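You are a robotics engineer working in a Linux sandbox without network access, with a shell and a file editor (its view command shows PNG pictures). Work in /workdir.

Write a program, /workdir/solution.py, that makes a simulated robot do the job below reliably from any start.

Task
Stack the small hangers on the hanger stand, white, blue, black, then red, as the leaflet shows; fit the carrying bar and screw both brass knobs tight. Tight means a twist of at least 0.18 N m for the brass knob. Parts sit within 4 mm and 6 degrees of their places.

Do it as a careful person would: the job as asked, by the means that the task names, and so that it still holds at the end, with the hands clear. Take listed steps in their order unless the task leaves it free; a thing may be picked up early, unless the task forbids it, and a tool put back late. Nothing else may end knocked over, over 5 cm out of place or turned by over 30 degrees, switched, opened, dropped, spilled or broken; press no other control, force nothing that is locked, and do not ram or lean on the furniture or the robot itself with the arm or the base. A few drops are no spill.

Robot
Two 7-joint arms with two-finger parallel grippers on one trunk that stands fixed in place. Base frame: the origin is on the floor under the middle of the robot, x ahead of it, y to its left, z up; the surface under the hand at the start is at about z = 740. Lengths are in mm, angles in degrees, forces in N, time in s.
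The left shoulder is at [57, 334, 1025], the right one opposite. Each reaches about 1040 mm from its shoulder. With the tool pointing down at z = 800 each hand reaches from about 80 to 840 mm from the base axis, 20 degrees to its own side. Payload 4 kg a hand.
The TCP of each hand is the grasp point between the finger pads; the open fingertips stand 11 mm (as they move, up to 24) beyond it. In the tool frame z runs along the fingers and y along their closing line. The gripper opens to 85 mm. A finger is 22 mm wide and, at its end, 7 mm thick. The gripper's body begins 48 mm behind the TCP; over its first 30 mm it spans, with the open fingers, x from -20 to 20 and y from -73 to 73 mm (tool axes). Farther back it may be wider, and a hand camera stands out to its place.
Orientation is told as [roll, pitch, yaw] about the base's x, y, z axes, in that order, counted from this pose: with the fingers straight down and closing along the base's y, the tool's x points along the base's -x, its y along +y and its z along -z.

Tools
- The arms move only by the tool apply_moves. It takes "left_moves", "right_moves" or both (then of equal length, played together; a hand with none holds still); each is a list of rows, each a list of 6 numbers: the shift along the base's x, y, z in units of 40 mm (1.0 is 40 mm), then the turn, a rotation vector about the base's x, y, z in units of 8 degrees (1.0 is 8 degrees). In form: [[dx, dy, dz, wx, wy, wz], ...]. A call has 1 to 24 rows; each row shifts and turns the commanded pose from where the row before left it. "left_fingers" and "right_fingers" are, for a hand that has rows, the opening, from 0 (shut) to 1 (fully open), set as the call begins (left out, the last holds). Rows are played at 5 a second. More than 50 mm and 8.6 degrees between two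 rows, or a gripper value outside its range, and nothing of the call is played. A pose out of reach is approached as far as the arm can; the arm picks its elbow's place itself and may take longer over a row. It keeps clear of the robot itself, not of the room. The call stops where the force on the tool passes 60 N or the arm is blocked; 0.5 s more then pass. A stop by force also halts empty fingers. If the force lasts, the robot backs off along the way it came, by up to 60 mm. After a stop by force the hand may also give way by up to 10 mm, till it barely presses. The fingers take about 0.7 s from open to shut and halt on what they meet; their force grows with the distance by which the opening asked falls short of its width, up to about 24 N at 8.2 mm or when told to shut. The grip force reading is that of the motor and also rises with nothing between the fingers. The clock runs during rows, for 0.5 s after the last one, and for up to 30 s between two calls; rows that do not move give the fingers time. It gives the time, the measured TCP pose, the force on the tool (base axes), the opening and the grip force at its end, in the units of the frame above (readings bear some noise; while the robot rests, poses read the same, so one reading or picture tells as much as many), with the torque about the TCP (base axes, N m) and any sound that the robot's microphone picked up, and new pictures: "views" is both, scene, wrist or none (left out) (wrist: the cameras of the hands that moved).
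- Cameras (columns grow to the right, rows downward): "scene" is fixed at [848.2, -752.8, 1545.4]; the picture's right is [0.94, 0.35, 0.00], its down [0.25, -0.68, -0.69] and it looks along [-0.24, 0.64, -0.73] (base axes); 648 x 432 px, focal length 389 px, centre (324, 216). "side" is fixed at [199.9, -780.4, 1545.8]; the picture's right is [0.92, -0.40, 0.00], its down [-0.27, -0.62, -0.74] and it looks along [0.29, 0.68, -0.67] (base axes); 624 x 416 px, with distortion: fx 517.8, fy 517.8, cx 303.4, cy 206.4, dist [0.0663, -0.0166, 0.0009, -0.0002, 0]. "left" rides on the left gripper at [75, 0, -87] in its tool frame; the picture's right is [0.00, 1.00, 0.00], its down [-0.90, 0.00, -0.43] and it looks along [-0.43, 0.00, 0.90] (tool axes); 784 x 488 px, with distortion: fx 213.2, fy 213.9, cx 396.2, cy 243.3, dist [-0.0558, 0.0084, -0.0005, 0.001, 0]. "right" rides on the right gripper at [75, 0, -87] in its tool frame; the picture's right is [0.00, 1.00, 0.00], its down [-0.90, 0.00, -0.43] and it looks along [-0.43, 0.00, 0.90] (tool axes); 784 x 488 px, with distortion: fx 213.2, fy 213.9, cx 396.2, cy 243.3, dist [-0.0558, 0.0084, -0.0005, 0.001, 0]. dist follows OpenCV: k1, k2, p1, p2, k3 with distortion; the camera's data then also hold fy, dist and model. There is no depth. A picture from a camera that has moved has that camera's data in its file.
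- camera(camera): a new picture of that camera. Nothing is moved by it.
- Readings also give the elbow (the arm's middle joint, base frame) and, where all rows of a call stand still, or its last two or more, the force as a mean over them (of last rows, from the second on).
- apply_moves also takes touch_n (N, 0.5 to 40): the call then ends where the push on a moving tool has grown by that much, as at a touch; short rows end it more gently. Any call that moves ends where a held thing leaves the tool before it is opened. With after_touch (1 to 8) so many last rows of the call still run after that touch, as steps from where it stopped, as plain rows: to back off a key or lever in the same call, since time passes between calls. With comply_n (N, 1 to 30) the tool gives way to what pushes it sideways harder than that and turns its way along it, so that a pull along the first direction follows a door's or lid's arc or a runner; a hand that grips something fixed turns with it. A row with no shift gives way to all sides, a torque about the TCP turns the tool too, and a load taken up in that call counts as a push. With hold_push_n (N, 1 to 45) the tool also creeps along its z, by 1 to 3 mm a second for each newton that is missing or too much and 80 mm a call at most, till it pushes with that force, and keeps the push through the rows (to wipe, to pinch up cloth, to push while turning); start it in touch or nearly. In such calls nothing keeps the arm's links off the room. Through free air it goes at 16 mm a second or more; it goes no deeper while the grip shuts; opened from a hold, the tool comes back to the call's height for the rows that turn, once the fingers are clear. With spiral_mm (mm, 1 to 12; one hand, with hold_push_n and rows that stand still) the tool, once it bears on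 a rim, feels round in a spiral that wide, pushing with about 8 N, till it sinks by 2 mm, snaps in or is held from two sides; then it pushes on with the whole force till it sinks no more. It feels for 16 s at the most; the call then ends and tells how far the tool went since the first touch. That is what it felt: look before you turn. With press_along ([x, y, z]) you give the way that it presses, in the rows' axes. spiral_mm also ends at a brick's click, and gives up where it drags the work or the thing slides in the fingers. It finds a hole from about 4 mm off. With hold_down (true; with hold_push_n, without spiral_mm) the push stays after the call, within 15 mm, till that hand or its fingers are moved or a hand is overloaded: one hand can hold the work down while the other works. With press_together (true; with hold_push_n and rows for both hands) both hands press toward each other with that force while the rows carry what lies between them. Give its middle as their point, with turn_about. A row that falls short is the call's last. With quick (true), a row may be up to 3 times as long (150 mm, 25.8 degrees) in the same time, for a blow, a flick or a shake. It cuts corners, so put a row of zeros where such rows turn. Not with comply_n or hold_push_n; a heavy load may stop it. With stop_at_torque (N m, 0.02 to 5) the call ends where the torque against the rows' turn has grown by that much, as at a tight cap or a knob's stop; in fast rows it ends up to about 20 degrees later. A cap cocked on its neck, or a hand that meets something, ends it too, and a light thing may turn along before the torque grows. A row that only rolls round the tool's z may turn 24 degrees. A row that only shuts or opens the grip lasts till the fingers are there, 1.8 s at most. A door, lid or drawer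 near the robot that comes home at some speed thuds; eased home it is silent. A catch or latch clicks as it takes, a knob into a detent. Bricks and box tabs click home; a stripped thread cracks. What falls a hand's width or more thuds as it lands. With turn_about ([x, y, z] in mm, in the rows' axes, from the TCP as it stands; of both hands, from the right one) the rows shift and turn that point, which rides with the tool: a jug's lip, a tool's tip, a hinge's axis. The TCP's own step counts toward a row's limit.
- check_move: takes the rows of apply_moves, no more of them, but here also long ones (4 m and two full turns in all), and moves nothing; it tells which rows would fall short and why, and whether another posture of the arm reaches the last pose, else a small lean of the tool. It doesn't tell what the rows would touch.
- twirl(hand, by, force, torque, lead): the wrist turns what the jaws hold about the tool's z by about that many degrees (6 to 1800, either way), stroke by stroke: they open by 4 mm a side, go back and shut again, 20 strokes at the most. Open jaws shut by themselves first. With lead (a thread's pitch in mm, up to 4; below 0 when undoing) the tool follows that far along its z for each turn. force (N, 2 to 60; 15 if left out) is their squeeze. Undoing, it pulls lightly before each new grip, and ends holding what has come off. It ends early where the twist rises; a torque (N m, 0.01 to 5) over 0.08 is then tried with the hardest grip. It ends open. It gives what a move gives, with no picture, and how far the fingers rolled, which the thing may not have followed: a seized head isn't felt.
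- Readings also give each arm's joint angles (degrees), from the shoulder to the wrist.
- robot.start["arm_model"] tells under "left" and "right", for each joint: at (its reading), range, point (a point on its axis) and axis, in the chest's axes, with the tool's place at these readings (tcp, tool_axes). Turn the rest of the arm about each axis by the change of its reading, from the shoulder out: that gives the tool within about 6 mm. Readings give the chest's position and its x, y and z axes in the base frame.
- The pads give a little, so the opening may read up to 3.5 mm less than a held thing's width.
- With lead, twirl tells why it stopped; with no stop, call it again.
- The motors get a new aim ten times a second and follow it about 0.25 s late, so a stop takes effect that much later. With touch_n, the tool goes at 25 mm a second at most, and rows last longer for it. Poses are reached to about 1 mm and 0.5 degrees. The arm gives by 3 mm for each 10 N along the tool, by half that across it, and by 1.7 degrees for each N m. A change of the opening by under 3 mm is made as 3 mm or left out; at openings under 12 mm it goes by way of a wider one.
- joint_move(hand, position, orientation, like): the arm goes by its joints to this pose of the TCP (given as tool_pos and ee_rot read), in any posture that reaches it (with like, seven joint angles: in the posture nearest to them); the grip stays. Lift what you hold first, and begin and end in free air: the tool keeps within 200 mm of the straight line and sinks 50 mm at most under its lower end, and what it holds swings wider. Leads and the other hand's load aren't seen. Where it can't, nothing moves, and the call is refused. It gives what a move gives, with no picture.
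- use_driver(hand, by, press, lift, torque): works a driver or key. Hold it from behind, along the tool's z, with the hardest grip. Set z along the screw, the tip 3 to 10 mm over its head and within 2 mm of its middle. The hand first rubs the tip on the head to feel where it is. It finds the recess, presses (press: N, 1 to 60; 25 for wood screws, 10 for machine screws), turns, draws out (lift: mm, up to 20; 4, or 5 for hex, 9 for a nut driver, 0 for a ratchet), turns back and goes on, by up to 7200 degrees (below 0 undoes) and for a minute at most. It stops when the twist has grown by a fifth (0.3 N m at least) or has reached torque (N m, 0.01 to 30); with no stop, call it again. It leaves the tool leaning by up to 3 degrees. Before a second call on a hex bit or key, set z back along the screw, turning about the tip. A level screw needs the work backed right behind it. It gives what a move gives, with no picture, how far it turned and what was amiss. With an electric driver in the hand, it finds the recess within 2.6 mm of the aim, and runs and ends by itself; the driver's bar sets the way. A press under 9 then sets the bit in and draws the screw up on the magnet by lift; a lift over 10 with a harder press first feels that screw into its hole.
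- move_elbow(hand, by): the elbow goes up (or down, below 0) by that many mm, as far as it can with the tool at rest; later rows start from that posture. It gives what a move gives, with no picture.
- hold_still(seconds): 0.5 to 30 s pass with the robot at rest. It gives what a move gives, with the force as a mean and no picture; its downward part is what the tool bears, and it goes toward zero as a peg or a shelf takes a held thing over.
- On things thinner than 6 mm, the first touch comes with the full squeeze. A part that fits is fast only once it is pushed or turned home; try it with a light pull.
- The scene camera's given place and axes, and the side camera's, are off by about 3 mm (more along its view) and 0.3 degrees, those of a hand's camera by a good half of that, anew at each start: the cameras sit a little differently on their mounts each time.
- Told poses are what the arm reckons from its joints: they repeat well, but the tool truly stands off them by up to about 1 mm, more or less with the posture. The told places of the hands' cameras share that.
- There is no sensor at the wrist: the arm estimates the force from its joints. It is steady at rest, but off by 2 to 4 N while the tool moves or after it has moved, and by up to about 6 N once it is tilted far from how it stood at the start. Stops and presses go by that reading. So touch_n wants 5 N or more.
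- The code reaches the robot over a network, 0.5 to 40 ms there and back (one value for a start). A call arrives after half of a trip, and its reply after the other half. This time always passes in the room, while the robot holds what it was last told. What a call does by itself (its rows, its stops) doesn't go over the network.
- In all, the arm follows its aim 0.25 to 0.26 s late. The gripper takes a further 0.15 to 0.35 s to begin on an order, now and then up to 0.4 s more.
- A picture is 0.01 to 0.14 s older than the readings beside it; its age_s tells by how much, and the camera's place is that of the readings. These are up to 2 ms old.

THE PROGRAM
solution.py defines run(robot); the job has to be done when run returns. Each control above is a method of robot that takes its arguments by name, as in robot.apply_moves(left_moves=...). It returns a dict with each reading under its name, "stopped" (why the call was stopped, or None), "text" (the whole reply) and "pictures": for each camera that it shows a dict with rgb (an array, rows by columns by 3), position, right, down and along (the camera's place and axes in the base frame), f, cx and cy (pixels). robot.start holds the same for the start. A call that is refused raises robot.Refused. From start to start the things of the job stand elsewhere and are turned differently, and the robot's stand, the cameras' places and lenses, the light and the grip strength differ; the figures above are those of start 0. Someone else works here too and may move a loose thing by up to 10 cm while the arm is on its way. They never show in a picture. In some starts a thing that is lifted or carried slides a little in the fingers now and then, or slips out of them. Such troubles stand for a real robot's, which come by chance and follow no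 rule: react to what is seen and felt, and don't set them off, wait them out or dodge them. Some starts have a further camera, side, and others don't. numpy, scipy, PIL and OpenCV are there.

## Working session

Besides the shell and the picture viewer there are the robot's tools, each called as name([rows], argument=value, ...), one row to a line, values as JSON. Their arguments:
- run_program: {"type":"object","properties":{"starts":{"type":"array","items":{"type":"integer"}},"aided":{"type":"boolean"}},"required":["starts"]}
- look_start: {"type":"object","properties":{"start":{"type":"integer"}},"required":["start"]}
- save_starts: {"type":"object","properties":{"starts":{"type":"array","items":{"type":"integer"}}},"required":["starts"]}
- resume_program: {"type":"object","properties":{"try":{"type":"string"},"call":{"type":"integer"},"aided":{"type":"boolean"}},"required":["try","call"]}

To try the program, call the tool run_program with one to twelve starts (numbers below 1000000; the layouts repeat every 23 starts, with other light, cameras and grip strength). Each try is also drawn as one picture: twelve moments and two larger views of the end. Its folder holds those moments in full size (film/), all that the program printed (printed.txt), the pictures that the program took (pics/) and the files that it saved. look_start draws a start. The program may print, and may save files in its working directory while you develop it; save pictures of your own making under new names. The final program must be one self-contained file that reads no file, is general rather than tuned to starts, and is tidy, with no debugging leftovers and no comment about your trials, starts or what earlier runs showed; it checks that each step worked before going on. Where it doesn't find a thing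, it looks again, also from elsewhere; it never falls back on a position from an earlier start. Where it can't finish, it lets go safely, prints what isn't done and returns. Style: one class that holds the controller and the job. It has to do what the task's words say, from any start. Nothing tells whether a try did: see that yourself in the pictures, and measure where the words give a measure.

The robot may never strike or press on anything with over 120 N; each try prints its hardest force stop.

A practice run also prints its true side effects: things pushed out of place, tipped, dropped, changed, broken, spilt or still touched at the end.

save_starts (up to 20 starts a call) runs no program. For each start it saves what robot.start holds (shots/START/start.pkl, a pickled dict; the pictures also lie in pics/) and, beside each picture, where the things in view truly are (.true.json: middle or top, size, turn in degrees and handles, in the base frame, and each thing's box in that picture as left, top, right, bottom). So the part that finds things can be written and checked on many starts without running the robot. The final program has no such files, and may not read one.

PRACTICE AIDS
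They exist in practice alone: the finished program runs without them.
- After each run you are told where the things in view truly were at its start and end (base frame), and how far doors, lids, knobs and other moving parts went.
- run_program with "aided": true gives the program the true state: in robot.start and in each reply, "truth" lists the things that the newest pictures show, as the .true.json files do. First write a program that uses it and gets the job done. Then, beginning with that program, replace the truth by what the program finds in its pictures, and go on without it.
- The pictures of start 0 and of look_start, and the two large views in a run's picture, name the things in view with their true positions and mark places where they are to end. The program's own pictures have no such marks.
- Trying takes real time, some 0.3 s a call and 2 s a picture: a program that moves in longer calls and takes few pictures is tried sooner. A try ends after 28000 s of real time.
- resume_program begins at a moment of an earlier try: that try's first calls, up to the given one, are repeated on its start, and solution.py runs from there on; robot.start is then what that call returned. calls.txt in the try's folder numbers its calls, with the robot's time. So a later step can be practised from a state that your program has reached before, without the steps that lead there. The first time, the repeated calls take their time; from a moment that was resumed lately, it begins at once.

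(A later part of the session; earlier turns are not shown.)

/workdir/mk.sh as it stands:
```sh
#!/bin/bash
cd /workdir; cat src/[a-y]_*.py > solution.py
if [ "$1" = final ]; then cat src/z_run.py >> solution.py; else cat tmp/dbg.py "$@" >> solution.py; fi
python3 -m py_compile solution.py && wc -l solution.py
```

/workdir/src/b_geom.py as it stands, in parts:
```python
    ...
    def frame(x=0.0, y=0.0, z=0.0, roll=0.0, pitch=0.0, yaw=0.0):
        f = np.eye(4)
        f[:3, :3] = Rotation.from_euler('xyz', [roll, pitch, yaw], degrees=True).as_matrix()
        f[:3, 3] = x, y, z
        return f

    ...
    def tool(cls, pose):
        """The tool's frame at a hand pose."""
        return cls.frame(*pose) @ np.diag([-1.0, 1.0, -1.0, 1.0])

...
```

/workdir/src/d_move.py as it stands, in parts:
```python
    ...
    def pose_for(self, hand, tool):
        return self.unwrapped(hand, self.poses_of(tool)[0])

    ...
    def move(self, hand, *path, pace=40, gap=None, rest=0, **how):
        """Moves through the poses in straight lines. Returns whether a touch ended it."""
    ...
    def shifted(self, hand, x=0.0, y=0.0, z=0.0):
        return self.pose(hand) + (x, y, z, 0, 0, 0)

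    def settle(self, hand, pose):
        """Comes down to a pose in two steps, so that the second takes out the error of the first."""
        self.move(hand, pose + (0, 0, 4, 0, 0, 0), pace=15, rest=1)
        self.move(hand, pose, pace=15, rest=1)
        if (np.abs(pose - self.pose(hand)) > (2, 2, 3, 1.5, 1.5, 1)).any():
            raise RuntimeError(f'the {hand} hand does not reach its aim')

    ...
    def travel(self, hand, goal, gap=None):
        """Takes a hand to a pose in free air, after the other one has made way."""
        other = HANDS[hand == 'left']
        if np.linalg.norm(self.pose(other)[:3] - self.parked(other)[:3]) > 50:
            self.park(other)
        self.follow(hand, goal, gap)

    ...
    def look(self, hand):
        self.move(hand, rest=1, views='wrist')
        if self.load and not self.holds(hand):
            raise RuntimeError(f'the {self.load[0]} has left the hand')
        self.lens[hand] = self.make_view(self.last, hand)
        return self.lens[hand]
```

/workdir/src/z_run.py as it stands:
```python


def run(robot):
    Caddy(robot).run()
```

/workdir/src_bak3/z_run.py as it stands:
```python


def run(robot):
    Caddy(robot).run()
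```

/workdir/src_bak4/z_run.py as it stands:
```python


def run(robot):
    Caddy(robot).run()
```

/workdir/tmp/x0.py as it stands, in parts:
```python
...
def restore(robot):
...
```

run_program(starts=[30,35,36,37,38,39,40,41,42,43,44,45])

```text
start 30: the program ran to its end; ended at 1777 s after 909 calls; force stops 0; side effects: none; picture: runs/029_start30/film.png
truly, at the start (base frame, mm): hanger stand middle [682.0, 34.0, 800.0], turned -89.0 degrees; small hanger middle [473.0, -390.0, 745.0], turned -159.0 degrees; small hanger middle [798.0, 355.0, 745.0], turned -90.0 degrees; small hanger middle [456.0, 400.0, 745.0], turned 9.0 degrees; small hanger middle [791.0, -276.0, 745.0], turned -95.0 degrees; carrying bar middle [865.0, 27.0, 746.0], turned -89.0 degrees; brass knob middle [527.0, 159.0, 751.0], turned 78.0 degrees; brass knob middle [817.0, 6.0, 751.0], turned -106.0 degrees
truly, at the end (base frame, mm): hanger stand middle [681.0, 34.0, 800.0], turned -89.0 degrees; small hanger middle [715.0, 34.0, 765.0], turned -89.0 degrees; small hanger middle [715.0, 34.0, 775.0], turned -89.0 degrees; small hanger middle [715.0, 34.0, 785.0], turned -89.0 degrees; small hanger middle [715.0, 35.0, 795.0], turned -89.0 degrees; carrying bar middle [654.0, 33.0, 841.0], turned -89.0 degrees; brass knob middle [651.0, 155.0, 859.0], turned 83.0 degrees; brass knob middle [657.0, 108.0, 773.0], turned -173.0 degrees
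!20 the first knob is not where it was
!58 the left arm stopped: stopped in row 4 (left hand): the held thing left the tool; the comm
!240 the right arm stopped: stopped in row 1 (right hand): the held thing left the tool; the co
!435 cannot find: second knob
!483 cannot find: second knob
!531 cannot find: second knob
!579 cannot find: second knob
!628 cannot find: second knob
!677 cannot find: second knob
!724 cannot find: second knob
Not done: second knob.
seated 6 tight 1 wall 631.0 elbow gap 195 cpu 330

start 35: the program ran to its end; ended at 820 s after 269 calls; force stops 0; side effects: none; picture: runs/029_start35/film.png
truly, at the start (base frame, mm): hanger stand middle [693.0, 30.0, 800.0], turned 88.0 degrees; small hanger middle [482.0, -228.0, 745.0], turned -6.0 degrees; small hanger middle [748.0, 355.0, 745.0], turned -90.0 degrees; small hanger middle [433.0, 393.0, 745.0], turned 89.0 degrees; small hanger middle [774.0, -304.0, 745.0], turned -73.0 degrees; carrying bar middle [813.0, 26.0, 746.0], turned -91.0 degrees; brass knob middle [563.0, 70.0, 751.0], turned 82.0 degrees; brass knob middle [556.0, -23.0, 751.0], turned 72.0 degrees
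truly, at the end (base frame, mm): hanger stand middle [689.0, 29.0, 800.0], turned 84.0 degrees; small hanger middle [657.0, 34.0, 765.0], turned 84.0 degrees; small hanger middle [657.0, 34.0, 775.0], turned 84.0 degrees; small hanger middle [657.0, 32.0, 785.0], turned 84.0 degrees; small hanger middle [656.0, 32.0, 795.0], turned 84.0 degrees; carrying bar middle [717.0, 26.0, 841.0], turned -96.0 degrees; brass knob middle [729.0, 147.0, 859.0], turned 140.0 degrees; brass knob middle [704.0, -95.0, 859.0], turned 54.0 degrees; drying rod middle [544.0, -658.0, 763.0], turned -90.0 degrees
All parts are seated and both knobs are tight.
seated 7 tight 2 wall 631.0 elbow gap 273 cpu 48

start 36: the program ran to its end; ended at 892 s after 322 calls; force stops 0; side effects: none; picture: runs/029_start36/film.png
truly, at the start (base frame, mm): hanger stand middle [611.0, 101.0, 800.0], turned -94.0 degrees; small hanger middle [454.0, -302.0, 745.0], turned 161.0 degrees; small hanger middle [746.0, 430.0, 745.0], turned -83.0 degrees; small hanger middle [463.0, 493.0, 745.0], turned 62.0 degrees; small hanger middle [734.0, -269.0, 745.0], turned -84.0 degrees; carrying bar middle [798.0, 93.0, 746.0], turned -99.0 degrees; brass knob middle [451.0, 22.0, 751.0], turned 175.0 degrees; brass knob middle [409.0, 206.0, 751.0], turned 34.0 degrees
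truly, at the end (base frame, mm): hanger stand middle [610.0, 100.0, 800.0], turned -94.0 degrees; small hanger middle [644.0, 98.0, 765.0], turned -94.0 degrees; small hanger middle [643.0, 99.0, 775.0], turned -94.0 degrees; small hanger middle [644.0, 98.0, 785.0], turned -94.0 degrees; small hanger middle [643.0, 99.0, 795.0], turned -94.0 degrees; carrying bar middle [583.0, 103.0, 841.0], turned 86.0 degrees; brass knob middle [574.0, -19.0, 859.0], turned -49.0 degrees; brass knob middle [590.0, 224.0, 859.0], turned 138.0 degrees; drying rod middle [544.0, -608.0, 763.0], turned -90.0 degrees; drying rod middle [578.0, -608.0, 763.0], turned -90.0 degrees
!23 the fingers did not close on the white
All parts are seated and both knobs are tight.
seated 7 tight 2 wall 679.0 elbow gap 284 cpu 63

start 37: the program ran to its end; ended at 818 s after 453 calls; force stops 0; side effects: none; picture: runs/029_start37/film.png
truly, at the start (base frame, mm): hanger stand middle [604.0, 85.0, 800.0], turned -96.0 degrees; small hanger middle [467.0, -252.0, 745.0], turned 9.0 degrees; small hanger middle [730.0, 429.0, 745.0], turned -100.0 degrees; small hanger middle [435.0, 444.0, 745.0], turned 81.0 degrees; small hanger middle [737.0, -241.0, 745.0], turned -89.0 degrees; carrying bar middle [769.0, 105.0, 746.0], turned -88.0 degrees; brass knob middle [497.0, 89.0, 751.0], turned -115.0 degrees; brass knob middle [399.0, 88.0, 751.0], turned -141.0 degrees
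truly, at the end (base frame, mm): hanger stand middle [605.0, 85.0, 800.0], turned -96.0 degrees; small hanger middle [638.0, 82.0, 765.0], turned -97.0 degrees; small hanger middle [637.0, 80.0, 775.0], turned -97.0 degrees; small hanger middle [638.0, 82.0, 785.0], turned -97.0 degrees; small hanger middle [638.0, 83.0, 795.0], turned -96.0 degrees; carrying bar middle [769.0, 109.0, 753.0], turned -90.0 degrees; brass knob middle [497.0, 89.0, 751.0], turned -115.0 degrees; brass knob middle [399.0, 88.0, 751.0], turned -141.0 degrees; drying rod middle [544.0, -608.0, 763.0], turned -90.0 degrees; drying rod middle [578.0, -608.0, 763.0], turned -90.0 degrees
!31 the right arm stopped: stopped in row 5 (right hand): the held thing left the tool; the co
!114 the left arm stopped: stopped in row 7 (left hand): the held thing left the tool; the comm
!203 the left arm stopped: stopped in row 4 (left hand): the held thing left the tool; the comm
!228 the bar cannot be reached
!253 too many values to unpack (expected 3)
!278 too many values to unpack (expected 3)
!304 the bar cannot be reached
!330 the bar cannot be reached
!354 the bar cannot be reached
Not done: bar, first knob, second knob.
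seated 4 tight 0 wall 676.0 elbow gap 274 cpu 236

start 38: the program ran to its end; ended at 835 s after 271 calls; force stops 0; side effects: none; picture: runs/029_start38/film.png
truly, at the start (base frame, mm): hanger stand middle [577.0, 36.0, 800.0], turned 5.0 degrees; small hanger middle [530.0, -371.0, 745.0], turned 173.0 degrees; small hanger middle [794.0, 342.0, 745.0], turned -87.0 degrees; small hanger middle [530.0, 321.0, 745.0], turned -11.0 degrees; small hanger middle [794.0, -354.0, 745.0], turned -100.0 degrees; carrying bar middle [842.0, 16.0, 746.0], turned -69.0 degrees; brass knob middle [461.0, -101.0, 751.0], turned -112.0 degrees; brass knob middle [625.0, -176.0, 751.0], turned 85.0 degrees
truly, at the end (base frame, mm): hanger stand middle [549.0, 31.0, 800.0], turned -3.0 degrees; small hanger middle [552.0, 64.0, 765.0], turned -3.0 degrees; small hanger middle [550.0, 64.0, 775.0], turned -3.0 degrees; small hanger middle [550.0, 64.0, 785.0], turned -3.0 degrees; small hanger middle [552.0, 64.0, 795.0], turned -3.0 degrees; carrying bar middle [548.0, 2.0, 841.0], turned -3.0 degrees; brass knob middle [426.0, 10.0, 859.0], turned -110.0 degrees; brass knob middle [670.0, -4.0, 859.0], turned 159.0 degrees
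All parts are seated and both knobs are tight.
seated 7 tight 2 wall 583.0 elbow gap 200 cpu 48

start 39: the program ran to its end; ended at 849 s after 293 calls; force stops 0; side effects: none; picture: runs/029_start39/film.png
truly, at the start (base frame, mm): hanger stand middle [610.0, -67.0, 800.0], turned -84.0 degrees; small hanger middle [544.0, -447.0, 745.0], turned -86.0 degrees; small hanger middle [736.0, 275.0, 745.0], turned -88.0 degrees; small hanger middle [437.0, 362.0, 745.0], turned -38.0 degrees; small hanger middle [753.0, -418.0, 745.0], turned -91.0 degrees; carrying bar middle [758.0, -68.0, 746.0], turned -93.0 degrees; brass knob middle [534.0, 141.0, 751.0], turned -27.0 degrees; brass knob middle [473.0, -38.0, 751.0], turned 66.0 degrees
truly, at the end (base frame, mm): hanger stand middle [610.0, -66.0, 800.0], turned -84.0 degrees; small hanger middle [643.0, -63.0, 765.0], turned -84.0 degrees; small hanger middle [643.0, -62.0, 775.0], turned -85.0 degrees; small hanger middle [642.0, -62.0, 785.0], turned -84.0 degrees; small hanger middle [642.0, -63.0, 795.0], turned -85.0 degrees; carrying bar middle [583.0, -70.0, 841.0], turned 95.0 degrees; brass knob middle [570.0, 53.0, 859.0], turned -102.0 degrees; brass knob middle [593.0, -190.0, 859.0], turned -166.0 degrees
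!178 the right arm stopped: stopped in row 7 (right hand): the held thing left the tool; the co
All parts are seated and both knobs are tight.
seated 7 tight 2 wall 529.0 elbow gap 168 cpu 63

start 40: the program ran to its end; ended at 935 s after 354 calls; force stops 0; side effects: none; picture: runs/029_start40/film.png
truly, at the start (base frame, mm): hanger stand middle [690.0, -4.0, 800.0], turned -94.0 degrees; small hanger middle [579.0, -319.0, 745.0], turned -88.0 degrees; small hanger middle [778.0, 313.0, 745.0], turned -98.0 degrees; small hanger middle [426.0, 332.0, 745.0], turned 7.0 degrees; small hanger middle [801.0, -365.0, 745.0], turned -72.0 degrees; carrying bar middle [857.0, -14.0, 746.0], turned -87.0 degrees; brass knob middle [569.0, 21.0, 751.0], turned -39.0 degrees; brass knob middle [368.0, -162.0, 751.0], turned 38.0 degrees
truly, at the end (base frame, mm): hanger stand middle [689.0, -4.0, 800.0], turned -94.0 degrees; small hanger middle [723.0, -6.0, 765.0], turned -94.0 degrees; small hanger middle [722.0, -7.0, 775.0], turned -94.0 degrees; small hanger middle [722.0, -7.0, 785.0], turned -94.0 degrees; small hanger middle [722.0, -5.0, 795.0], turned -94.0 degrees; carrying bar middle [662.0, -3.0, 841.0], turned -94.0 degrees; brass knob middle [669.0, 120.0, 859.0], turned -22.0 degrees; brass knob middle [653.0, -124.0, 859.0], turned -173.0 degrees
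!104 the right arm stopped: stopped in row 5 (right hand): the held thing left the tool; the co
All parts are seated and both knobs are tight.
seated 7 tight 2 wall 580.0 elbow gap 208 cpu 60

start 41: the program ran to its end; ended at 1120 s after 473 calls; force stops 0; side effects: none; picture: runs/029_start41/film.png
truly, at the start (base frame, mm): hanger stand middle [660.0, -54.0, 800.0], turned -91.0 degrees; small hanger middle [400.0, -339.0, 745.0], turned 159.0 degrees; small hanger middle [765.0, 269.0, 745.0], turned -105.0 degrees; small hanger middle [492.0, 290.0, 745.0], turned 67.0 degrees; small hanger middle [659.0, -397.0, 745.0], turned -91.0 degrees; carrying bar middle [784.0, -80.0, 746.0], turned -88.0 degrees; brass knob middle [570.0, -30.0, 751.0], turned 0.0 degrees; brass knob middle [529.0, -91.0, 751.0], turned -16.0 degrees
truly, at the end (base frame, mm): hanger stand middle [660.0, -54.0, 800.0], turned -91.0 degrees; small hanger middle [693.0, -54.0, 765.0], turned -91.0 degrees; small hanger middle [693.0, -54.0, 775.0], turned -91.0 degrees; small hanger middle [693.0, -55.0, 785.0], turned -91.0 degrees; small hanger middle [693.0, -55.0, 795.0], turned -92.0 degrees; carrying bar middle [632.0, -54.0, 841.0], turned -91.0 degrees; brass knob middle [634.0, 69.0, 859.0], turned 150.0 degrees; brass knob middle [629.0, -175.0, 859.0], turned 138.0 degrees
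!103 the right arm stopped: stopped in row 4 (right hand): the held thing left the tool; the co
!129 too many values to unpack (expected 3)
!155 too many values to unpack (expected 3)
!182 too many values to unpack (expected 3)
!208 too many values to unpack (expected 3)
All parts are seated and both knobs are tight.
seated 7 tight 2 wall 532.0 elbow gap 118 cpu 112

start 42: the program ran to its end; ended at 991 s after 263 calls; force stops 0; side effects: none; picture: runs/029_start42/film.png
truly, at the start (base frame, mm): hanger stand middle [514.0, 9.0, 800.0], turned 165.0 degrees; small hanger middle [415.0, -324.0, 745.0], turned -108.0 degrees; small hanger middle [784.0, 391.0, 745.0], turned -103.0 degrees; small hanger middle [427.0, 302.0, 745.0], turned 126.0 degrees; small hanger middle [749.0, -355.0, 745.0], turned -86.0 degrees; carrying bar middle [739.0, 1.0, 746.0], turned -79.0 degrees; brass knob middle [532.0, -125.0, 751.0], turned 90.0 degrees; brass knob middle [602.0, -287.0, 751.0], turned 83.0 degrees
truly, at the end (base frame, mm): hanger stand middle [515.0, 9.0, 800.0], turned 163.0 degrees; small hanger middle [506.0, -23.0, 765.0], turned 163.0 degrees; small hanger middle [505.0, -23.0, 775.0], turned 163.0 degrees; small hanger middle [505.0, -23.0, 785.0], turned 163.0 degrees; small hanger middle [506.0, -23.0, 795.0], turned 163.0 degrees; carrying bar middle [524.0, 36.0, 841.0], turned 163.0 degrees; brass knob middle [406.0, 71.0, 859.0], turned 78.0 degrees; brass knob middle [640.0, 0.0, 859.0], turned 146.0 degrees
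All parts are seated and both knobs are tight.
seated 7 tight 2 wall 583.0 elbow gap 243 cpu 44

start 43: the program ran to its end; ended at 773 s after 244 calls; force stops 0; side effects: none; picture: runs/029_start43/film.png
truly, at the start (base frame, mm): hanger stand middle [619.0, 48.0, 800.0], turned -90.0 degrees; small hanger middle [423.0, -174.0, 745.0], turned 80.0 degrees; small hanger middle [731.0, 355.0, 745.0], turned -87.0 degrees; small hanger middle [382.0, 345.0, 745.0], turned 83.0 degrees; small hanger middle [659.0, -347.0, 745.0], turned -107.0 degrees; carrying bar middle [759.0, -8.0, 746.0], turned -76.0 degrees; brass knob middle [497.0, 28.0, 751.0], turned 128.0 degrees; brass knob middle [491.0, 122.0, 751.0], turned 173.0 degrees
truly, at the end (base frame, mm): hanger stand middle [618.0, 48.0, 800.0], turned -89.0 degrees; small hanger middle [651.0, 47.0, 765.0], turned -89.0 degrees; small hanger middle [652.0, 48.0, 775.0], turned -89.0 degrees; small hanger middle [651.0, 49.0, 785.0], turned -89.0 degrees; small hanger middle [651.0, 49.0, 795.0], turned -89.0 degrees; carrying bar middle [591.0, 46.0, 841.0], turned -89.0 degrees; brass knob middle [592.0, -74.0, 859.0], turned -91.0 degrees; brass knob middle [588.0, 170.0, 859.0], turned 180.0 degrees; drying rod middle [544.0, -658.0, 763.0], turned -90.0 degrees
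All parts are seated and both knobs are tight.
seated 7 tight 2 wall 640.0 elbow gap 206 cpu 44

start 44: the program ran to its end; ended at 808 s after 269 calls; force stops 0; side effects: none; picture: runs/029_start44/film.png
truly, at the start (base frame, mm): hanger stand middle [688.0, -23.0, 800.0], turned -93.0 degrees; small hanger middle [500.0, -350.0, 745.0], turned 137.0 degrees; small hanger middle [794.0, 310.0, 745.0], turned -90.0 degrees; small hanger middle [532.0, 305.0, 745.0], turned -43.0 degrees; small hanger middle [768.0, -336.0, 745.0], turned -85.0 degrees; carrying bar middle [813.0, 0.0, 746.0], turned -101.0 degrees; brass knob middle [577.0, 84.0, 751.0], turned -113.0 degrees; brass knob middle [561.0, -54.0, 751.0], turned -175.0 degrees
truly, at the end (base frame, mm): hanger stand middle [688.0, -23.0, 800.0], turned -93.0 degrees; small hanger middle [721.0, -24.0, 765.0], turned -93.0 degrees; small hanger middle [721.0, -25.0, 775.0], turned -93.0 degrees; small hanger middle [721.0, -24.0, 785.0], turned -93.0 degrees; small hanger middle [720.0, -25.0, 795.0], turned -93.0 degrees; carrying bar middle [660.0, -21.0, 841.0], turned -93.0 degrees; brass knob middle [666.0, 100.0, 859.0], turned -172.0 degrees; brass knob middle [653.0, -144.0, 859.0], turned -23.0 degrees
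All parts are seated and both knobs are tight.
seated 7 tight 2 wall 577.0 elbow gap 173 cpu 49

start 45: the program ran to its end; ended at 818 s after 275 calls; force stops 0; side effects: none; picture: runs/029_start45/film.png
truly, at the start (base frame, mm): hanger stand middle [551.0, -28.0, 800.0], turned -173.0 degrees; small hanger middle [462.0, -201.0, 745.0], turned 1.0 degrees; small hanger middle [750.0, 358.0, 745.0], turned -89.0 degrees; small hanger middle [473.0, 375.0, 745.0], turned 9.0 degrees; small hanger middle [774.0, -278.0, 745.0], turned -86.0 degrees; carrying bar middle [784.0, 29.0, 746.0], turned -104.0 degrees; brass knob middle [492.0, 89.0, 751.0], turned -83.0 degrees; brass knob middle [545.0, 84.0, 751.0], turned -142.0 degrees
truly, at the end (base frame, mm): hanger stand middle [551.0, -26.0, 800.0], turned -173.0 degrees; small hanger middle [556.0, -58.0, 765.0], turned -173.0 degrees; small hanger middle [553.0, -57.0, 775.0], turned -173.0 degrees; small hanger middle [553.0, -58.0, 785.0], turned -173.0 degrees; small hanger middle [553.0, -59.0, 795.0], turned -173.0 degrees; carrying bar middle [547.0, 2.0, 841.0], turned -173.0 degrees; brass knob middle [668.0, 17.0, 859.0], turned -70.0 degrees; brass knob middle [426.0, -13.0, 859.0], turned 68.0 degrees; drying rod middle [544.0, -658.0, 763.0], turned -90.0 degrees
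All parts are seated and both knobs are tight.
seated 7 tight 2 wall 631.0 elbow gap 280 cpu 46
```

```bash
cd /workdir; grep -h "TROUBLE" runs/029_start{30,37,41}/log.txt | cut -c1-260; cat tmp/lg.sh
```

```text
[20 t40] TROUBLE the first knob is not where it was ['install', 'clear_way', 'relay', 'pick', 'pick', 'locate']
[58 t113] TROUBLE the left arm stopped: stopped in row 4 (left hand): the held thing left the tool; the commanded pose is now the measured one ['install', 'clear_way', 'relay', 'put_down', 'travel', 'follow', 'move']
[240 t482] TROUBLE the right arm stopped: stopped in row 1 (right hand): the held thing left the tool; the commanded pose is now the measured one ['install', 'mount_flat', 'thread_on', 'aim', 'look', 'move']
[435 t1089] TROUBLE cannot find: second knob ['install', 'survey']
[483 t1196] TROUBLE cannot find: second knob ['survey']
[531 t1306] TROUBLE cannot find: second knob ['survey']
[579 t1416] TROUBLE cannot find: second knob ['survey']
[628 t1530] TROUBLE cannot find: second knob ['survey']
[677 t1646] TROUBLE cannot find: second knob ['survey']
[724 t1754] TROUBLE cannot find: second knob ['survey']
[31 t64] TROUBLE the right arm stopped: stopped in row 5 (right hand): the held thing left the tool; the commanded pose is now the measured one ['install', 'mount_flat', 'thread_on', 'aim', 'travel', 'follow', 'move']
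[114 t230] TROUBLE the left arm stopped: stopped in row 7 (left hand): the held thing left the tool; the commanded pose is now the measured one ['install', 'fetch', 'pick', 'pick', 'lift_off', 'move']
[203 t404] TROUBLE the left arm stopped: stopped in row 4 (left hand): the held thing left the tool; the commanded pose is now the measured one ['install', 'mount_flat', 'thread_on', 'aim', 'travel', 'follow', 'move']
[228 t448] TROUBLE the bar cannot be reached ['install', 'fetch', 'relay']
[253 t521] TROUBLE too many values to unpack (expected 3) ['survey', 'find', 'merit']
[278 t579] TROUBLE too many values to unpack (expected 3) ['survey', 'find', 'merit']
[304 t637] TROUBLE the bar cannot be reached ['install', 'fetch', 'relay']
[330 t711] TROUBLE the bar cannot be reached ['install', 'fetch', 'relay']
[354 t781] TROUBLE the bar cannot be reached ['install', 'fetch', 'relay']
[103 t199] TROUBLE the right arm stopped: stopped in row 4 (right hand): the held thing left the tool; the commanded pose is now the measured one ['install', 'mount_flat', 'thread_on', 'aim', 'travel', 'follow', 'move']
[129 t244] TROUBLE too many values to unpack (expected 3) ['survey', 'find', 'merit']
[155 t298] TROUBLE too many values to unpack (expected 3) ['survey', 'find', 'merit']
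[182 t351] TROUBLE too many values to unpack (expected 3) ['survey', 'find', 'merit']
[208 t403] TROUBLE too many values to unpack (expected 3) ['survey', 'find', 'merit']
#!/bin/bash
# usage: lg.sh run from to  -> compact log incl. calls
awk -v a=${2:-0} -v b=${3:-99999} '{ if (match($0,/^\[[0-9]+/)) n=substr($0,2,RLENGTH-1)+0; if (n>=a && n<=b) print }' /workdir/runs/$1/log.txt | sed -E 's/ +/ /g; s/\[ /[/g; s/ \]/]/g; s/apply_moves //; s/ el \[[^]]*\]//' | cut -c1-${W:-190}
```

View /workdir/runs/029_start30/film.png

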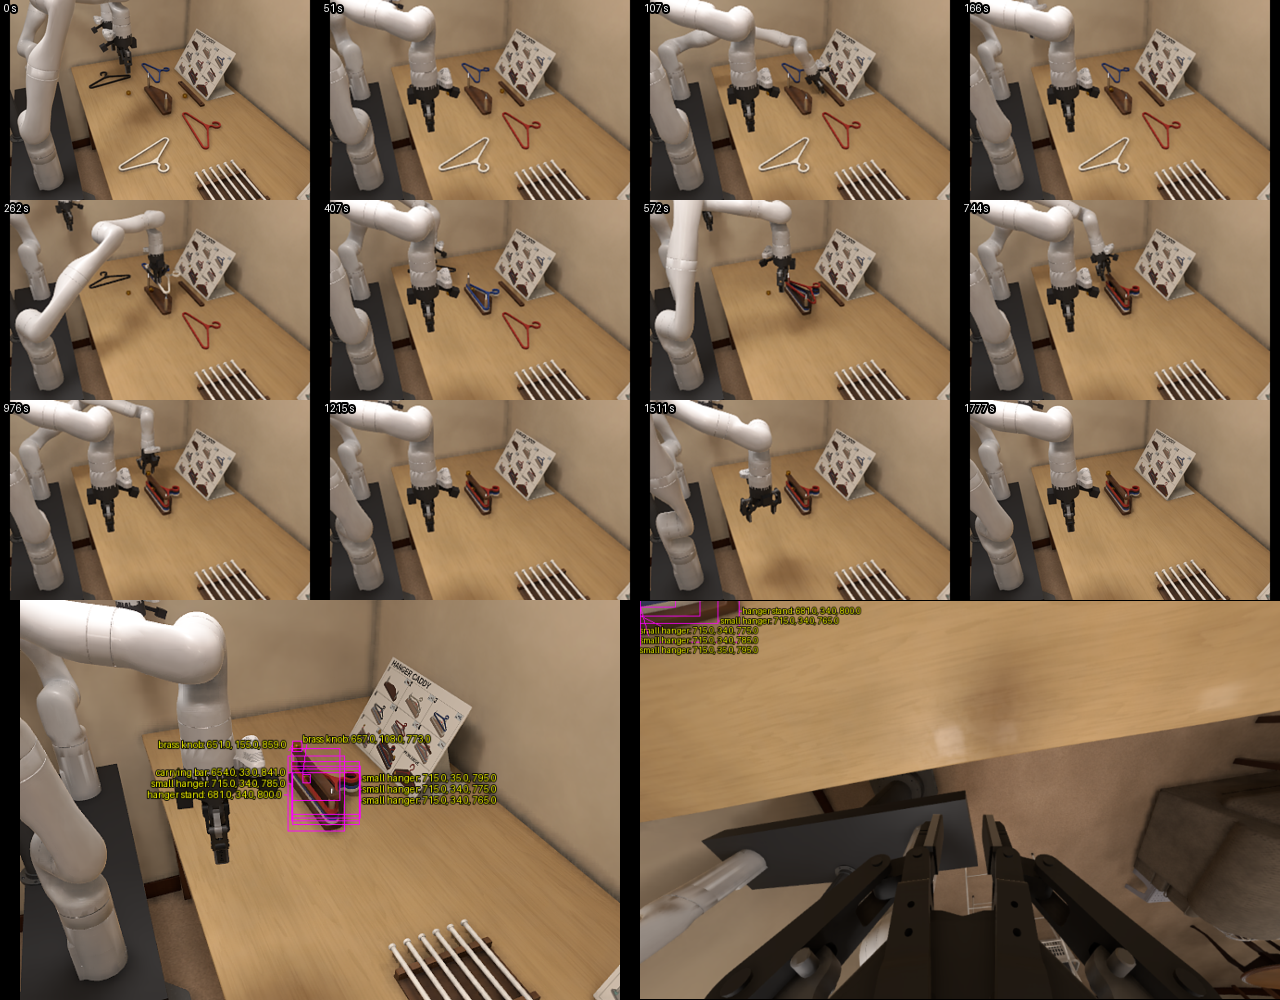

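```bash
cd /workdir; W=170 tmp/lg.sh 029_start30 14 24; echo ...; W=170 tmp/lg.sh 029_start30 50 60; echo ...; W=150 tmp/lg.sh 029_start30 70 110 | grep -E "knob|INSTALL|SURVEY" | head -30
```

```text
[14 t22] . right 9 [531.4 -326.6 1035.5 0.1 -12.8 -88.1] F [2.4 0.2 -1.7] Tz 0.03 gap 30.1 0.1 q7 78.5 80 
[15 t24] . right 8 [410.3 -403.1 1058.6 0.2 -6.2 -139.1] F [0.9 3. 0.4] Tz -0.03 gap 30.1 0.0 q7 48.7 47 
[16 t26] . right 8 [289.8 -480.2 1080. -0.2 -0.1 169.8] F [1.1 -0.3 -1.8] Tz -0.01 gap 30.1 0.0 q7 21.3 22 
[16 t26] match leaflet [908. 135. 740. 0. 0. -90.] 0.94
[16 t26] match stand [656. 36. 740. 0. 0. -90.] 0.90
[16 t26] fit find stand [3, 4, 7, 8] [653.8 33.3 741.3 0.1 -0.2 -89.1] d [2.7 -2.2 1.3 0.1 -0.2 0.9] n605 sh0.69 
[16 t26] match bar [863. 27. 740. 0. 0. -90.] 0.93
[16 t26] fit find bar [3, 4, 7, 8] [864.3 25.3 740.6 0. -0. -89.1] d [1.7 1.3 0.6 0. -0. 0.9] n479 sh0.87 
[16 t26] match hanger [449. -333. 740. 0. 0. -159.] 0.94
[16 t26] fit find white [3, 4, 7, 8] [451.7 -329.2 743.9 -0.1 0.1 -159.5] d [-3.9 -2.6 3.9 -0.1 0.1 -0.5] n435 sh0.89 
[16 t26] match hanger [737. 351. 740. 0. 0. -90.] 0.95
[16 t26] fit find blue [3, 4, 7, 8] [739.1 353.3 739.3 -0. 0. -90.2] d [-2.3 2.1 -0.7 -0. 0. -0.2] n387 sh0.88 
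[16 t26] match hanger [467. 336. 740. 0. 0. 9.] 0.97
[16 t26] fit find black [3, 4, 7, 8] [467.4 338.5 740.9 0. 0. 9.] d [0.8 2.4 0.9 0. 0. 0.] n397 sh0.93 
[16 t26] match hanger [728. -270. 740. 0. 0. -96.] 0.96
[16 t26] fit find red [3, 4, 7, 8] [727.4 -268.5 743.6 -0. -0. -95.7] d [-1.4 -0.8 3.6 -0. -0. 0.3] n430 sh0.82 
[16 t26] match knob [818. 6. 740. 0. 0. 0.] 0.88
[16 t26] fit find first knob [3, 4, 7, 8] [816.9 5.5 740.6 -0. -0. 0.1] d [-1.1 -0.5 0.6 -0. -0. 0.1] n134 sh0.76 
[16 t26] match knob [530. 156. 740. 0. 0. 0.] 0.72
[16 t26] fit find second knob [3, 4, 7, 8] [527.3 156.5 740.5 0. -0. -0.] d [-2.7 0.5 0.5 0. -0. -0.] n68 sh0.90 
[16 t26] INSTALL white
[16 t26] RELAY first knob
[16 t26] PICK first knob left [9.9 0. 29.4 0. 25. 0.]
[17 t35] . left 8 [463.2 279.9 1003.6 0.1 8.3 176.8] F [0.4 0.4 1.4] Tz -0.09 gap 44.5 0.0 q7 -6.3 -5 
[18 t37] . left 8 [664.6 122.3 914.3 0. 18.1 161.] F [1. -0.7 0.3] Tz -0.1 gap 44.5 0.0 q7 -6.7 -0 
[19 t39] . left 7 [808.4 11.1 814.1 0. 24.9 150.] F [0.7 -0.1 -0.4] Tz -0.18 gap 44.5 0.0 q7 4.2 10 
[20 t40] . left 1 [808.2 11. 814.3 0. 24.9 150.] F [0.8 -0.2 -0.6] Tz -0.18 gap 44.5 0.0 q7 4.2 10 
[20 t40] match knob [788. -30. 740. 0. 0. 0.] 0.36
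[20 t40] fit find first knob [9] [815.2 6.3 740. 0. -0. 0.1] d [-1.7 0.8 0. 0. -0. -0.] n4 sh0.07 
[20 t40] fit find first knob [9] [788. -30. 740. 0. 0. 0.] d [0. 0. 0. 0. 0. 0.] n0 sh0.00 
[20 t40] TROUBLE the first knob is not where it was ['install', 'clear_way', 'relay', 'pick', 'pick', 'locate']
[20 t40] FREE_HANDS
[21 t42] . left 5 [808.4 11. 813.7 0. 24.9 150.] F [1. 0.2 -1.] Tz -0.14 gap 52.4 0.1 q7 4.2 10 
[22 t44] . left 6 [808.5 11.1 874.6 0. 24.9 150.] F [-1.1 -0.7 -0.5] Tz -0.06 gap 52.4 0.1 q7 4.6 10 
[23 t46] . left 8 [616.9 180.6 949.6 0. 15.7 164.7] F [0.9 -0.8 -0.2] Tz -0.04 gap 30.4 0.0 q7 -5.3 -0 
[24 t48] . left 7 [453.8 325.2 1015.5 0. 7.9 177.2] F [0.3 -1. 0.2] Tz -0.07 gap 30.4 0.1 q7 1.4 2 
...
[50 t100] . left 1 [814.7 57.1 814.9 0.2 24.9 -179.6] F [0.7 -0.7 -0.6] Tz -0.03 gap 43.9 0.0 q7 -26.8 -31 
[50 t100] match knob [827. 57. 740. 0. 0. 0.] 0.91
[50 t100] fit find first knob [14] [825.9 57.9 739.8 -0. 0. 0.1] d [0.9 0.6 -0.2 -0. 0. -0.1] n51 sh0.99 
[50 t100] fit find first knob [14] [826. 57.9 739.8 -0. 0. -0.1] d [-1. 0.9 -0.2 -0. 0. -0.1] n51 sh0.99 
[51 t101] . left 3 [816.4 58.4 798.5 -0.2 25. 179.9] F [-1.3 -1.4 1.8] Tz -0.03 gap 43.9 0.0 q7 -26.7 -31 
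[52 t102] . left 2 [815.8 57.6 796.4 -0.2 25. 179.9] F [-0.8 -0.5 1.6] Tz -0.05 gap 43.9 0.0 q7 -26.8 -31 
[52 t102] LOWER left [816. 57.9 769.4 0. 25. -179.9]
[53 t104] . left 8 [815.6 57.6 768.7 0.3 24.8 -179.8] F [-0.6 -0.5 -1.1] Tz -0.01 gap 43.9 0.1 q7 -27.0 -31 
[53 t104] lower -> -0.7470338745089293
[54 t107] . left 5 [815.6 57.7 768.8 0.3 24.8 -179.8] F [-0.9 -0.8 -0.9] Tz 0.03 gap 27.5 34.0 q7 -27.0 -31 
[55 t109] . left 8 [809.5 68.3 813. 0.3 24.7 -179.8] F [-0.8 -0.9 -1.3] Tz -0.03 gap 27.5 33.4 q7 -25.8 -30 
[56 t110] . left 1 [809.6 68.4 813.1 0.3 24.7 -179.8] F [-1. -1.2 -0.7] Tz 0.01 gap 27.5 33.5 q7 -25.8 -30 
[56 t110] fit measure_load first knob [15] [819.8 68.3 782.4 0.3 -0.3 -179.9] d [0. -0. -1.8 0. -0. 0.] n51 sh0.99 
[56 t110] PUT_DOWN left [460. 0. 740. 0. 0. -150.]
[57 t112] . left 7 [698.9 45. 850.6 0.2 25.3 -170.6] F [0.1 0.1 -0.7] Tz -0.19 gap 27.5 33.5 q7 -44.4 -56 
[58 t113] . left 7 [608.6 27. 850.1 0.4 24.8 -163.] F [0.1 -1.6 1.1] Tz -0.17 gap 0.0 26.5 q7 -59.1 -77 stopped in row 4 (left hand): the held thing left the tool; the co
[58 t113] TROUBLE the left arm stopped: stopped in row 4 (left hand): the held thing left the tool; the commanded pose is now the measured one ['install', 'clear_way', 'r
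[58 t113] FREE_HANDS
[59 t115] . left 5 [608.7 27.2 849.9 0.4 24.7 -163.] F [-0.4 -1.9 1.2] Tz -0.13 gap 28.1 0.1 q7 -59.0 -77 
[60 t117] . left 6 [608.4 26.9 906.1 0.4 24.7 -163.] F [0.4 -0.1 -0.3] Tz -0.16 gap 28.1 0.0 q7 -57.2 -72 
...
[84 t159] match knob [527. 156. 740. 0. 0. 0.] 0.67
[84 t159] fit find first knob [16, 17, 18, 19] [527. 156.7 740.6 0. -0. -0.] d [0. 0.7 0.6 0. -0. -0.] n73 sh0.96 
[84 t159] match knob [653. 96. 740. 0. 0. 0.] 0.64
[84 t159] fit find second knob [16, 17, 18, 19] [655.5 100.7 740. -0. 0. 0.] d [2.5 4.7 -0. -0. 0. 0.] n7 sh0.39 
[107 t204] match knob [530. 159. 740. 0. 0. 0.] 0.71
[107 t204] fit find first knob [16, 17, 18, 19, 20, 21, 22, 23] [527.2 156.5 739.5 -0. -0. 0.] d [-2.8 -2.5 -0.5 -0. -0. 0.] n170 sh0.79 
[107 t204] match knob [656. 108. 740. 0. 0. 0.] 0.47
[107 t204] fit find second knob [16, 17, 18, 19, 20, 21, 22, 23] [654.4 107.1 740. 0. -0. 0.] d [-1.6 -0.9 0. 0. -0. 0.] n19 sh0.44 
[107 t204] INSTALL white
```

```bash
cd /workdir; W=170 tmp/lg.sh 029_start37 192 228 | grep -v "^\[2[01][0-9].* \. " | head -60
```

```text
[192 t383] . right 6 [289.7 -479.9 1080.2 -0.2 0.2 169.8] F [0. 0.6 1.8] Tz 0.11 gap 30.7 0.1 q7 17.2 22 
[193 t386] . left 7 [439.2 358. 1007.8 -1.5 6.4 158.8] F [0.2 -0.3 -0.5] Tz 0.3 gap 38.1 0.1 q7 30.0 28 
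[194 t388] . left 7 [616.9 224.2 921.9 -3.7 13.8 121.3] F [0.2 0.2 0.] Tz 0.2 gap 38.1 0.0 q7 58.2 59 
[195 t390] . left 7 [766.7 113.3 814.3 -4.9 19.9 90.] F [0.1 -0.5 -0.7] Tz 0.08 gap 38.1 0.1 q7 82.3 87 
[196 t390] . left 1 [766.8 113.4 815. -4.9 19.9 90.] F [0.3 0. -0.3] Tz 0.04 gap 38.1 0.1 q7 82.2 87 
[196 t390] match bar [662. 57. 740. 0. 0. -75.] 0.19
[196 t390] fit find bar [45] [769.2 105.4 739.8 0. 0. -88.] d [-0.4 0.7 -0.2 0. 0. 0.1] n153 sh0.88 
[197 t393] . left 2 [767.5 113.6 800.4 -5.7 20.2 90.3] F [-0.7 -0.9 -0.7] Tz 0.14 gap 38.1 0.0 q7 82.7 88 
[198 t394] . left 2 [766.4 113. 796. -5.4 19.7 90.4] F [-0.1 0. -0.2] Tz 0.2 gap 38.1 0.1 q7 82.4 88 
[198 t394] LOWER left [767. 113.3 770. -5.3 19.9 -269.8]
[199 t396] . left 8 [767.3 112.7 769.7 -5. 19.9 90.] F [-0.3 -0.7 -0.7] Tz 0.24 gap 38.1 0.0 q7 83.5 89 
[199 t396] lower -> -0.32701584459857713
[202 t401] fit measure_load bar [46] [768.8 105.8 784.4 0.7 0. 91.3] d [0.1 0.2 0.1 0.4 0. -0.4] n216 sh0.87 
[202 t401] THREAD_ON left [0. 0. 95. 0. 0. 180.]
[202 t401] AIM left [0. 0. 95. 0. 0. 180.]
[203 t404] TROUBLE the left arm stopped: stopped in row 4 (left hand): the held thing left the tool; the commanded pose is now the measured one ['install', 'mount_flat', 
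[203 t404] FREE_HANDS
[210 t415] SURVEY
[220 t434] . right 9 [355.5 -392.5 1065.6 -0.1 -0.3 -131.6] F [0.8 0.2 0.6] Tz 0.09 gap 85.2 0.1 q7 59.7 59 
[221 t436] . right 8 [413. -316.4 1053. 0.1 0. -81.1] F [-0.2 0.1 1.5] Tz 0.19 gap 85.2 0.0 q7 100.1 96 
[222 t438] . right 8 [470.2 -239.9 1040.3 -0.2 0.2 -29.8] F [0.4 -0.4 1.7] Tz 0.07 gap 85.2 0.1 q7 142.3 137 
[223 t439] . right 1 [470.1 -240.1 1040.5 -0.2 0.2 -29.9] F [0.4 -0.4 1.7] Tz 0.06 gap 85.2 0.1 q7 142.2 137 
[224 t441] . right 7 [670.1 -240.2 1009.5 0.1 -20. -30.2] F [0.3 0.2 0.9] Tz 0.05 gap 85.2 0.1 q7 137.4 128 
[225 t442] . right 1 [669.7 -240.3 1009.9 0.2 -20.1 -30.2] F [0.9 0. 1.2] Tz 0.03 gap 85.2 0.1 q7 137.4 128 
[226 t444] . right 9 [531.1 -327.3 1034.8 0.1 -12.5 -88.3] F [0.5 -0.1 0.3] Tz -0.01 gap 30.4 0.2 q7 93.2 80 
[227 t446] . right 8 [410.6 -404. 1057.8 0.2 -6.5 -139.4] F [-0.5 0.7 2.7] Tz 0.06 gap 30.4 0.0 q7 58.2 46 
[228 t448] . right 8 [289.5 -479.9 1080. 0. -0.1 170.3] F [0.4 0.1 1.6] Tz 0.02 gap 30.4 0.0 q7 11.9 23 
[228 t448] match leaflet [839. 9. 740. 0. 0. -92.] 0.95
[228 t448] match hanger [578. 90. 740. 0. 0. -96.] 0.88
[228 t448] fit find stand [47, 48, 49, 50] [577. 88.2 738.8 0. 0. -96.7] d [1.2 0.3 -1.2 0. 0. -0.2] n344 sh0.66 
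[228 t448] fit find stand [47, 48, 49, 50] [577. 88.2 738.8 0. 0. -96.7] d [1.9 -0.8 -1.2 0. 0. -0.7] n346 sh0.66 
[228 t448] match bar [773. 108. 740. 0. 0. -90.] 0.95
[228 t448] fit find bar [47, 48, 49, 50] [768.9 109.1 742.4 0. -0. -90.5] d [-1.1 -4.1 2.4 0. -0. -0.5] n270 sh0.46 
[228 t448] match bar [773. 108. 740. 0. 0. -90.] 0.95
[228 t448] match bar [761. 105. 740. 0. 0. -90.] 0.89
[228 t448] match bar [746. 99. 740. 0. 0. -90.] 0.77
[228 t448] match bar [533. 96. 740. 0. 0. -96.] 0.63
[228 t448] match bar [515. 108. 740. 0. 0. -96.] 0.51
[228 t448] fit fallen_fits bar [47, 48, 49, 50] [777.2 108. 742.3 35.5 -1.8 -91.3] d [-3. 16.2 -17.7 35.5 -1.8 -1.3] n359 sh0.67 
[228 t448] fit fallen_fits bar [47, 48, 49, 50] [764.8 108.5 750.7 6.3 -1.9 -91.7] d [-6.7 3.8 -8.2 6. 10.1 -1.7] n335 sh0.56 
[228 t448] fit fallen_fits bar [47, 48, 49, 50] [775. 108.9 742.5 27.7 -0.3 -90.5] d [1.2 14. -17.7 27.8 -12.3 -0.5] n368 sh0.62 
[228 t448] fit fallen_fits bar [47, 48, 49, 50] [776.5 107.9 745. 42.5 -0.6 -90.7] d [-2.9 -21.5 -9. -47.5 -0.7 0.6] n341 sh0.56 
[228 t448] fit fallen_fits bar [47, 48, 49, 50] [777. 104.4 743.3 39.7 -1. -90.8] d [-4.3 -22.9 -9.5 -50.3 -0.8 -11.] n362 sh0.61 
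[228 t448] fit fallen_fits bar [47, 48, 49, 50] [771.7 108.1 759.1 90.4 5.1 -87.4] d [-1.5 -7.9 -4.2 0.2 2.6 6.9] n387 sh0.64 
[228 t448] fit fallen_fits bar [47, 48, 49, 50] [776.6 111. 750.4 90.1 -0.5 -90.6] d [-1.8 -8.9 -5. -0.4 -3.2 5.6] n438 sh0.76 
[228 t448] fit fallen_fits bar [47, 48, 49, 50] [774.8 110.1 741.8 25.1 0.1 -90.2] d [-2.1 1.8 1.8 25.1 0.1 -0.2] n288 sh0.60 
[228 t448] fit fallen_fits bar [47, 48, 49, 50] [775.3 110. 741.4 25.6 -0.3 -90.4] d [-3. 2.3 1.9 25.5 11.7 -0.5] n285 sh0.59 
[228 t448] fit fallen_fits bar [47, 48, 49, 50] [775.4 110.3 741.9 27.7 0.3 -90.1] d [-1.3 2.4 1.5 27.7 -11.7 -0.1] n359 sh0.60 
[228 t448] fit fallen_fits bar [47, 48, 49, 50] [776.9 110.9 750. 90.1 -0.7 -90.7] d [-2.9 3.5 2.6 0.1 -0.7 0.7] n442 sh0.76 
[228 t448] fit fallen_fits bar [47, 48, 49, 50] [777.6 108. 742.3 39.5 -1.3 -91.1] d [-0.9 -4.1 1.9 -50.5 -1.1 -10.7] n379 sh0.63 
[228 t448] fit fallen_fits bar [47, 48, 49, 50] [776.7 110.9 750.3 90. -0.5 -90.6] d [-3.6 3.1 2.8 -0. -0.6 12.5] n437 sh0.75 
[228 t448] fit fallen_fits bar [47, 48, 49, 50] [776.7 111. 750.2 90. -0.5 -90.6] d [-0.1 0.2 0.2 -0.1 0.1 -0.1] n439 sh0.76 
[228 t448] fit check_seat bar [47, 48, 49, 50] [575.4 87.6 862.8 1.1 -0.2 -97.3] d [0.8 -1.4 27.8 1.1 -0.2 -0.6] n167 sh0.35 
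[228 t448] IN_SEAT bar [0. 0. 95. 0. 0. 0.]
[228 t448] in_seat -> False
[228 t448] IN_SEAT bar [0. 0. 95. 0. 0. 0.]
[228 t448] in_seat -> False
[228 t448] IN_SEAT bar [0. 0. 95. 0. 0. 0.]
[228 t448] in_seat -> False
[228 t448] IN_SEAT bar [0. 0. 95. 0. 0. 0.]
```

```bash
cd /workdir; cat tmp/mkres.py; cat tmp/inj.py; sed -n 225,232p runs/029_start37/calls.txt | cut -c1-150; wc -l runs/029_start37/calls.txt; grep -c . runs/029_start37/log.txt
```

```text
# usage: mkres.py run viewid  -> prints snippet defining restore(robot)
import sys,pickle,base64,glob
d=pickle.load(open(f'/workdir/runs/{sys.argv[1]}/v{int(sys.argv[2]):03}.pkl','rb'))
st=dict(mounts=d['mounts'],wall=d['wall'],where=d['where'],load=d['load'],seated=d['seated'],lens={k:v for k,v in d['reply']['pictures'][d['hand']].items() if k in('f','fy','cx','cy','dist')})
print("import base64\nSTATE=pickle.loads(base64.b64decode(%r))"%base64.b64encode(pickle.dumps(st)).decode())
print('''def restore(robot):
    MODEL.update(robot.start)
    class R:
        start=MODEL
        def __getattr__(s,k): return getattr(robot,k)
    d=Dev(R()); d.robot=robot; d.last=robot.start
    d.mount,d.wall,d.where,d.load,d.seated=(STATE[k] for k in('mounts','wall','where','load','seated'))
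    for h in HANDS:
        d.lens[h]=dict(STATE['lens'],free=np.ones((488,784),np.uint8))
    return d
''')
s=pickle.load(open('/workdir/shots/0/start.pkl','rb'))
print('MODEL=',repr({'arm_model':s['arm_model']}))

class Inj(Dev):
    maxt=16; parts=ORDER; times=1
    def __init__(s,robot):
        super().__init__(robot); s.dropped=[]; s.count=None
        s.rng=np.random.default_rng(int(abs(robot.start['left_tool_pos'][0])*10)+SEED)
    def pick(s,name,*a):
        r=super().pick(name,*a)
        s.count=int(s.rng.integers(1,SPAN)) if r and name in s.parts and s.dropped.count(name)<s.times else None
        return r
    def move(s,hand,*path,**k):
        if s.load and s.count is not None and sys._getframe(1).f_code.co_name=='follow':
            if s.count>=len(path): s.count-=len(path)
            else:
                name=s.load[0]; n=s.count; s.count=None; s.dropped.append(name)
                if n: super().move(hand,*path[:n],pace=45)
                s.say('INJECT',name,P6(s.tool(s.pose(hand))@s.load[1]))
                try: super().move(hand,*path[n:n+4],pace=45,gap=WIDTH[s.kind(name)]+14,rest=3)
                finally: s.grip(hand,0)
                raise RuntimeError('inj '+name)
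        return super().move(hand,*path,**k)
def run(robot):
    d=Inj(robot); t0=time.process_time()
    try: d.run()
    except Exception as e:
        d.say(traceback.format_exc()); print('EXC',repr(e))
    print('seated',len(d.seated),'tight',len(d.tight),'cpu',round(time.process_time()-t0))
SEED=0; SPAN=16
225 368.5 s apply_moves
226 373.3 s apply_moves
227 375.5 s apply_moves
228 376.6 s apply_moves
229 377.3 s apply_moves
230 377.5 s check_move
231 379.6 s apply_moves
232 381.5 s apply_moves
453 runs/029_start37/calls.txt
873
```

```bash
cd /workdir; awk '$2>440 && $2<450' runs/029_start37/calls.txt; python3 tmp/mkres.py 029_start37 51 > tmp/r.py; python3 - <<'EOF'
import pickle
d=pickle.load(open('/workdir/runs/029_start37/v051.pkl','rb')); print(d['call'],{k:v[:3,3].round() for k,v in d['where'].items()},d['seated'].keys())
EOF
cat >> tmp/r.py <<'EOF'
def run(robot):
    d=restore(robot)
    d.where['bar']=d.frame(769,109,753,0,0,-90.3)@d.frame(roll=90)@d.frame(z=-6.5)
    f=d.where['bar']
    hand='left'
    # press on the top and drag away from the stand
    def tip(x,z,pitch): return d.pose_for(hand,d.tool((x,160,740+z,0,pitch,0))@d.frame(-10*(pitch<0),0,-24))
    d.travel(hand,tip(769,70,-15),0)
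    d.look(hand)
    d.settle(hand,tip(769,36,-15))
    d.move(hand,tip(769,23.5,-15),pace=3,rest=1)
    print(d.last['left_force'])
    for i in range(4):
        d.move(hand,d.shifted(hand,x=8),pace=5,rest=1,views='wrist')
        print(d.last['left_force'],[(t['centre'],t['tilt']) for t in d.last['truth'] if 'bar' in t['name']])
    d.move(hand,d.shifted(hand,z=45),pace=15)
    d.look(hand)
    print([(t['centre'],t['tilt']) for t in d.last['truth'] if 'bar' in t['name']])
EOF
./mk.sh tmp/r.py
```

```text
274 441.0 s apply_moves
275 441.7 s apply_moves
276 441.8 s check_move
277 444.1 s apply_moves
278 446.2 s apply_moves
279 448.4 s apply_moves
243 {'leaflet': array([839.,   9., 740.]), 'stand': array([577.,  88., 740.]), 'white': array([577.,  88., 760.]), 'blue': array([577.,  88., 770.]), 'black': array([577.,  88., 780.]), 'red': array([577.,  88., 790.]), 'bar': array([777., 111., 750.]), 'first knob': array([398.,  88., 740.]), 'second knob': array([496.,  89., 740.])} dict_keys(['white', 'blue', 'black', 'red'])
1524 solution.py
```

resume_program(try="029_start37", call=279, aided=true)

```text
start 37: the program ran to its end; ended at 468 s after 15 calls; force stops 0; side effects: none; picture: runs/030_start37/film.png
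truly, at the start (base frame, mm): hanger stand middle [604.0, 85.0, 800.0], turned -96.0 degrees; small hanger middle [467.0, -252.0, 745.0], turned 9.0 degrees; small hanger middle [730.0, 429.0, 745.0], turned -100.0 degrees; small hanger middle [435.0, 444.0, 745.0], turned 81.0 degrees; small hanger middle [737.0, -241.0, 745.0], turned -89.0 degrees; carrying bar middle [769.0, 105.0, 746.0], turned -88.0 degrees; brass knob middle [497.0, 89.0, 751.0], turned -115.0 degrees; brass knob middle [399.0, 88.0, 751.0], turned -141.0 degrees
truly, at the end (base frame, mm): hanger stand middle [605.0, 85.0, 800.0], turned -96.0 degrees; small hanger middle [638.0, 82.0, 765.0], turned -97.0 degrees; small hanger middle [637.0, 80.0, 775.0], turned -97.0 degrees; small hanger middle [638.0, 82.0, 785.0], turned -97.0 degrees; small hanger middle [638.0, 83.0, 795.0], turned -96.0 degrees; carrying bar middle [775.0, 110.0, 746.0], turned -87.0 degrees; brass knob middle [497.0, 89.0, 751.0], turned -115.0 degrees; brass knob middle [399.0, 88.0, 751.0], turned -141.0 degrees; leaflet middle [940.0, 7.0, 873.0], turned -91.0 degrees; drying rod middle [544.0, -608.0, 763.0], turned -90.0 degrees; drying rod middle [578.0, -608.0, 763.0], turned -90.0 degrees
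[0.6, -0.7, 3.3]
[-0.7, -1.6, 5.1] [([774.0, 109.0, 754.0], 71)]
[1.7, -0.3, 2.8] [([778.0, 109.0, 754.0], 54)]
[1.0, 0.4, 0.2] [([775.0, 110.0, 746.0], 0)]
[0.6, -0.3, -0.1] [([775.0, 110.0, 746.0], 0)]
[([775.0, 110.0, 746.0], 0)]
```

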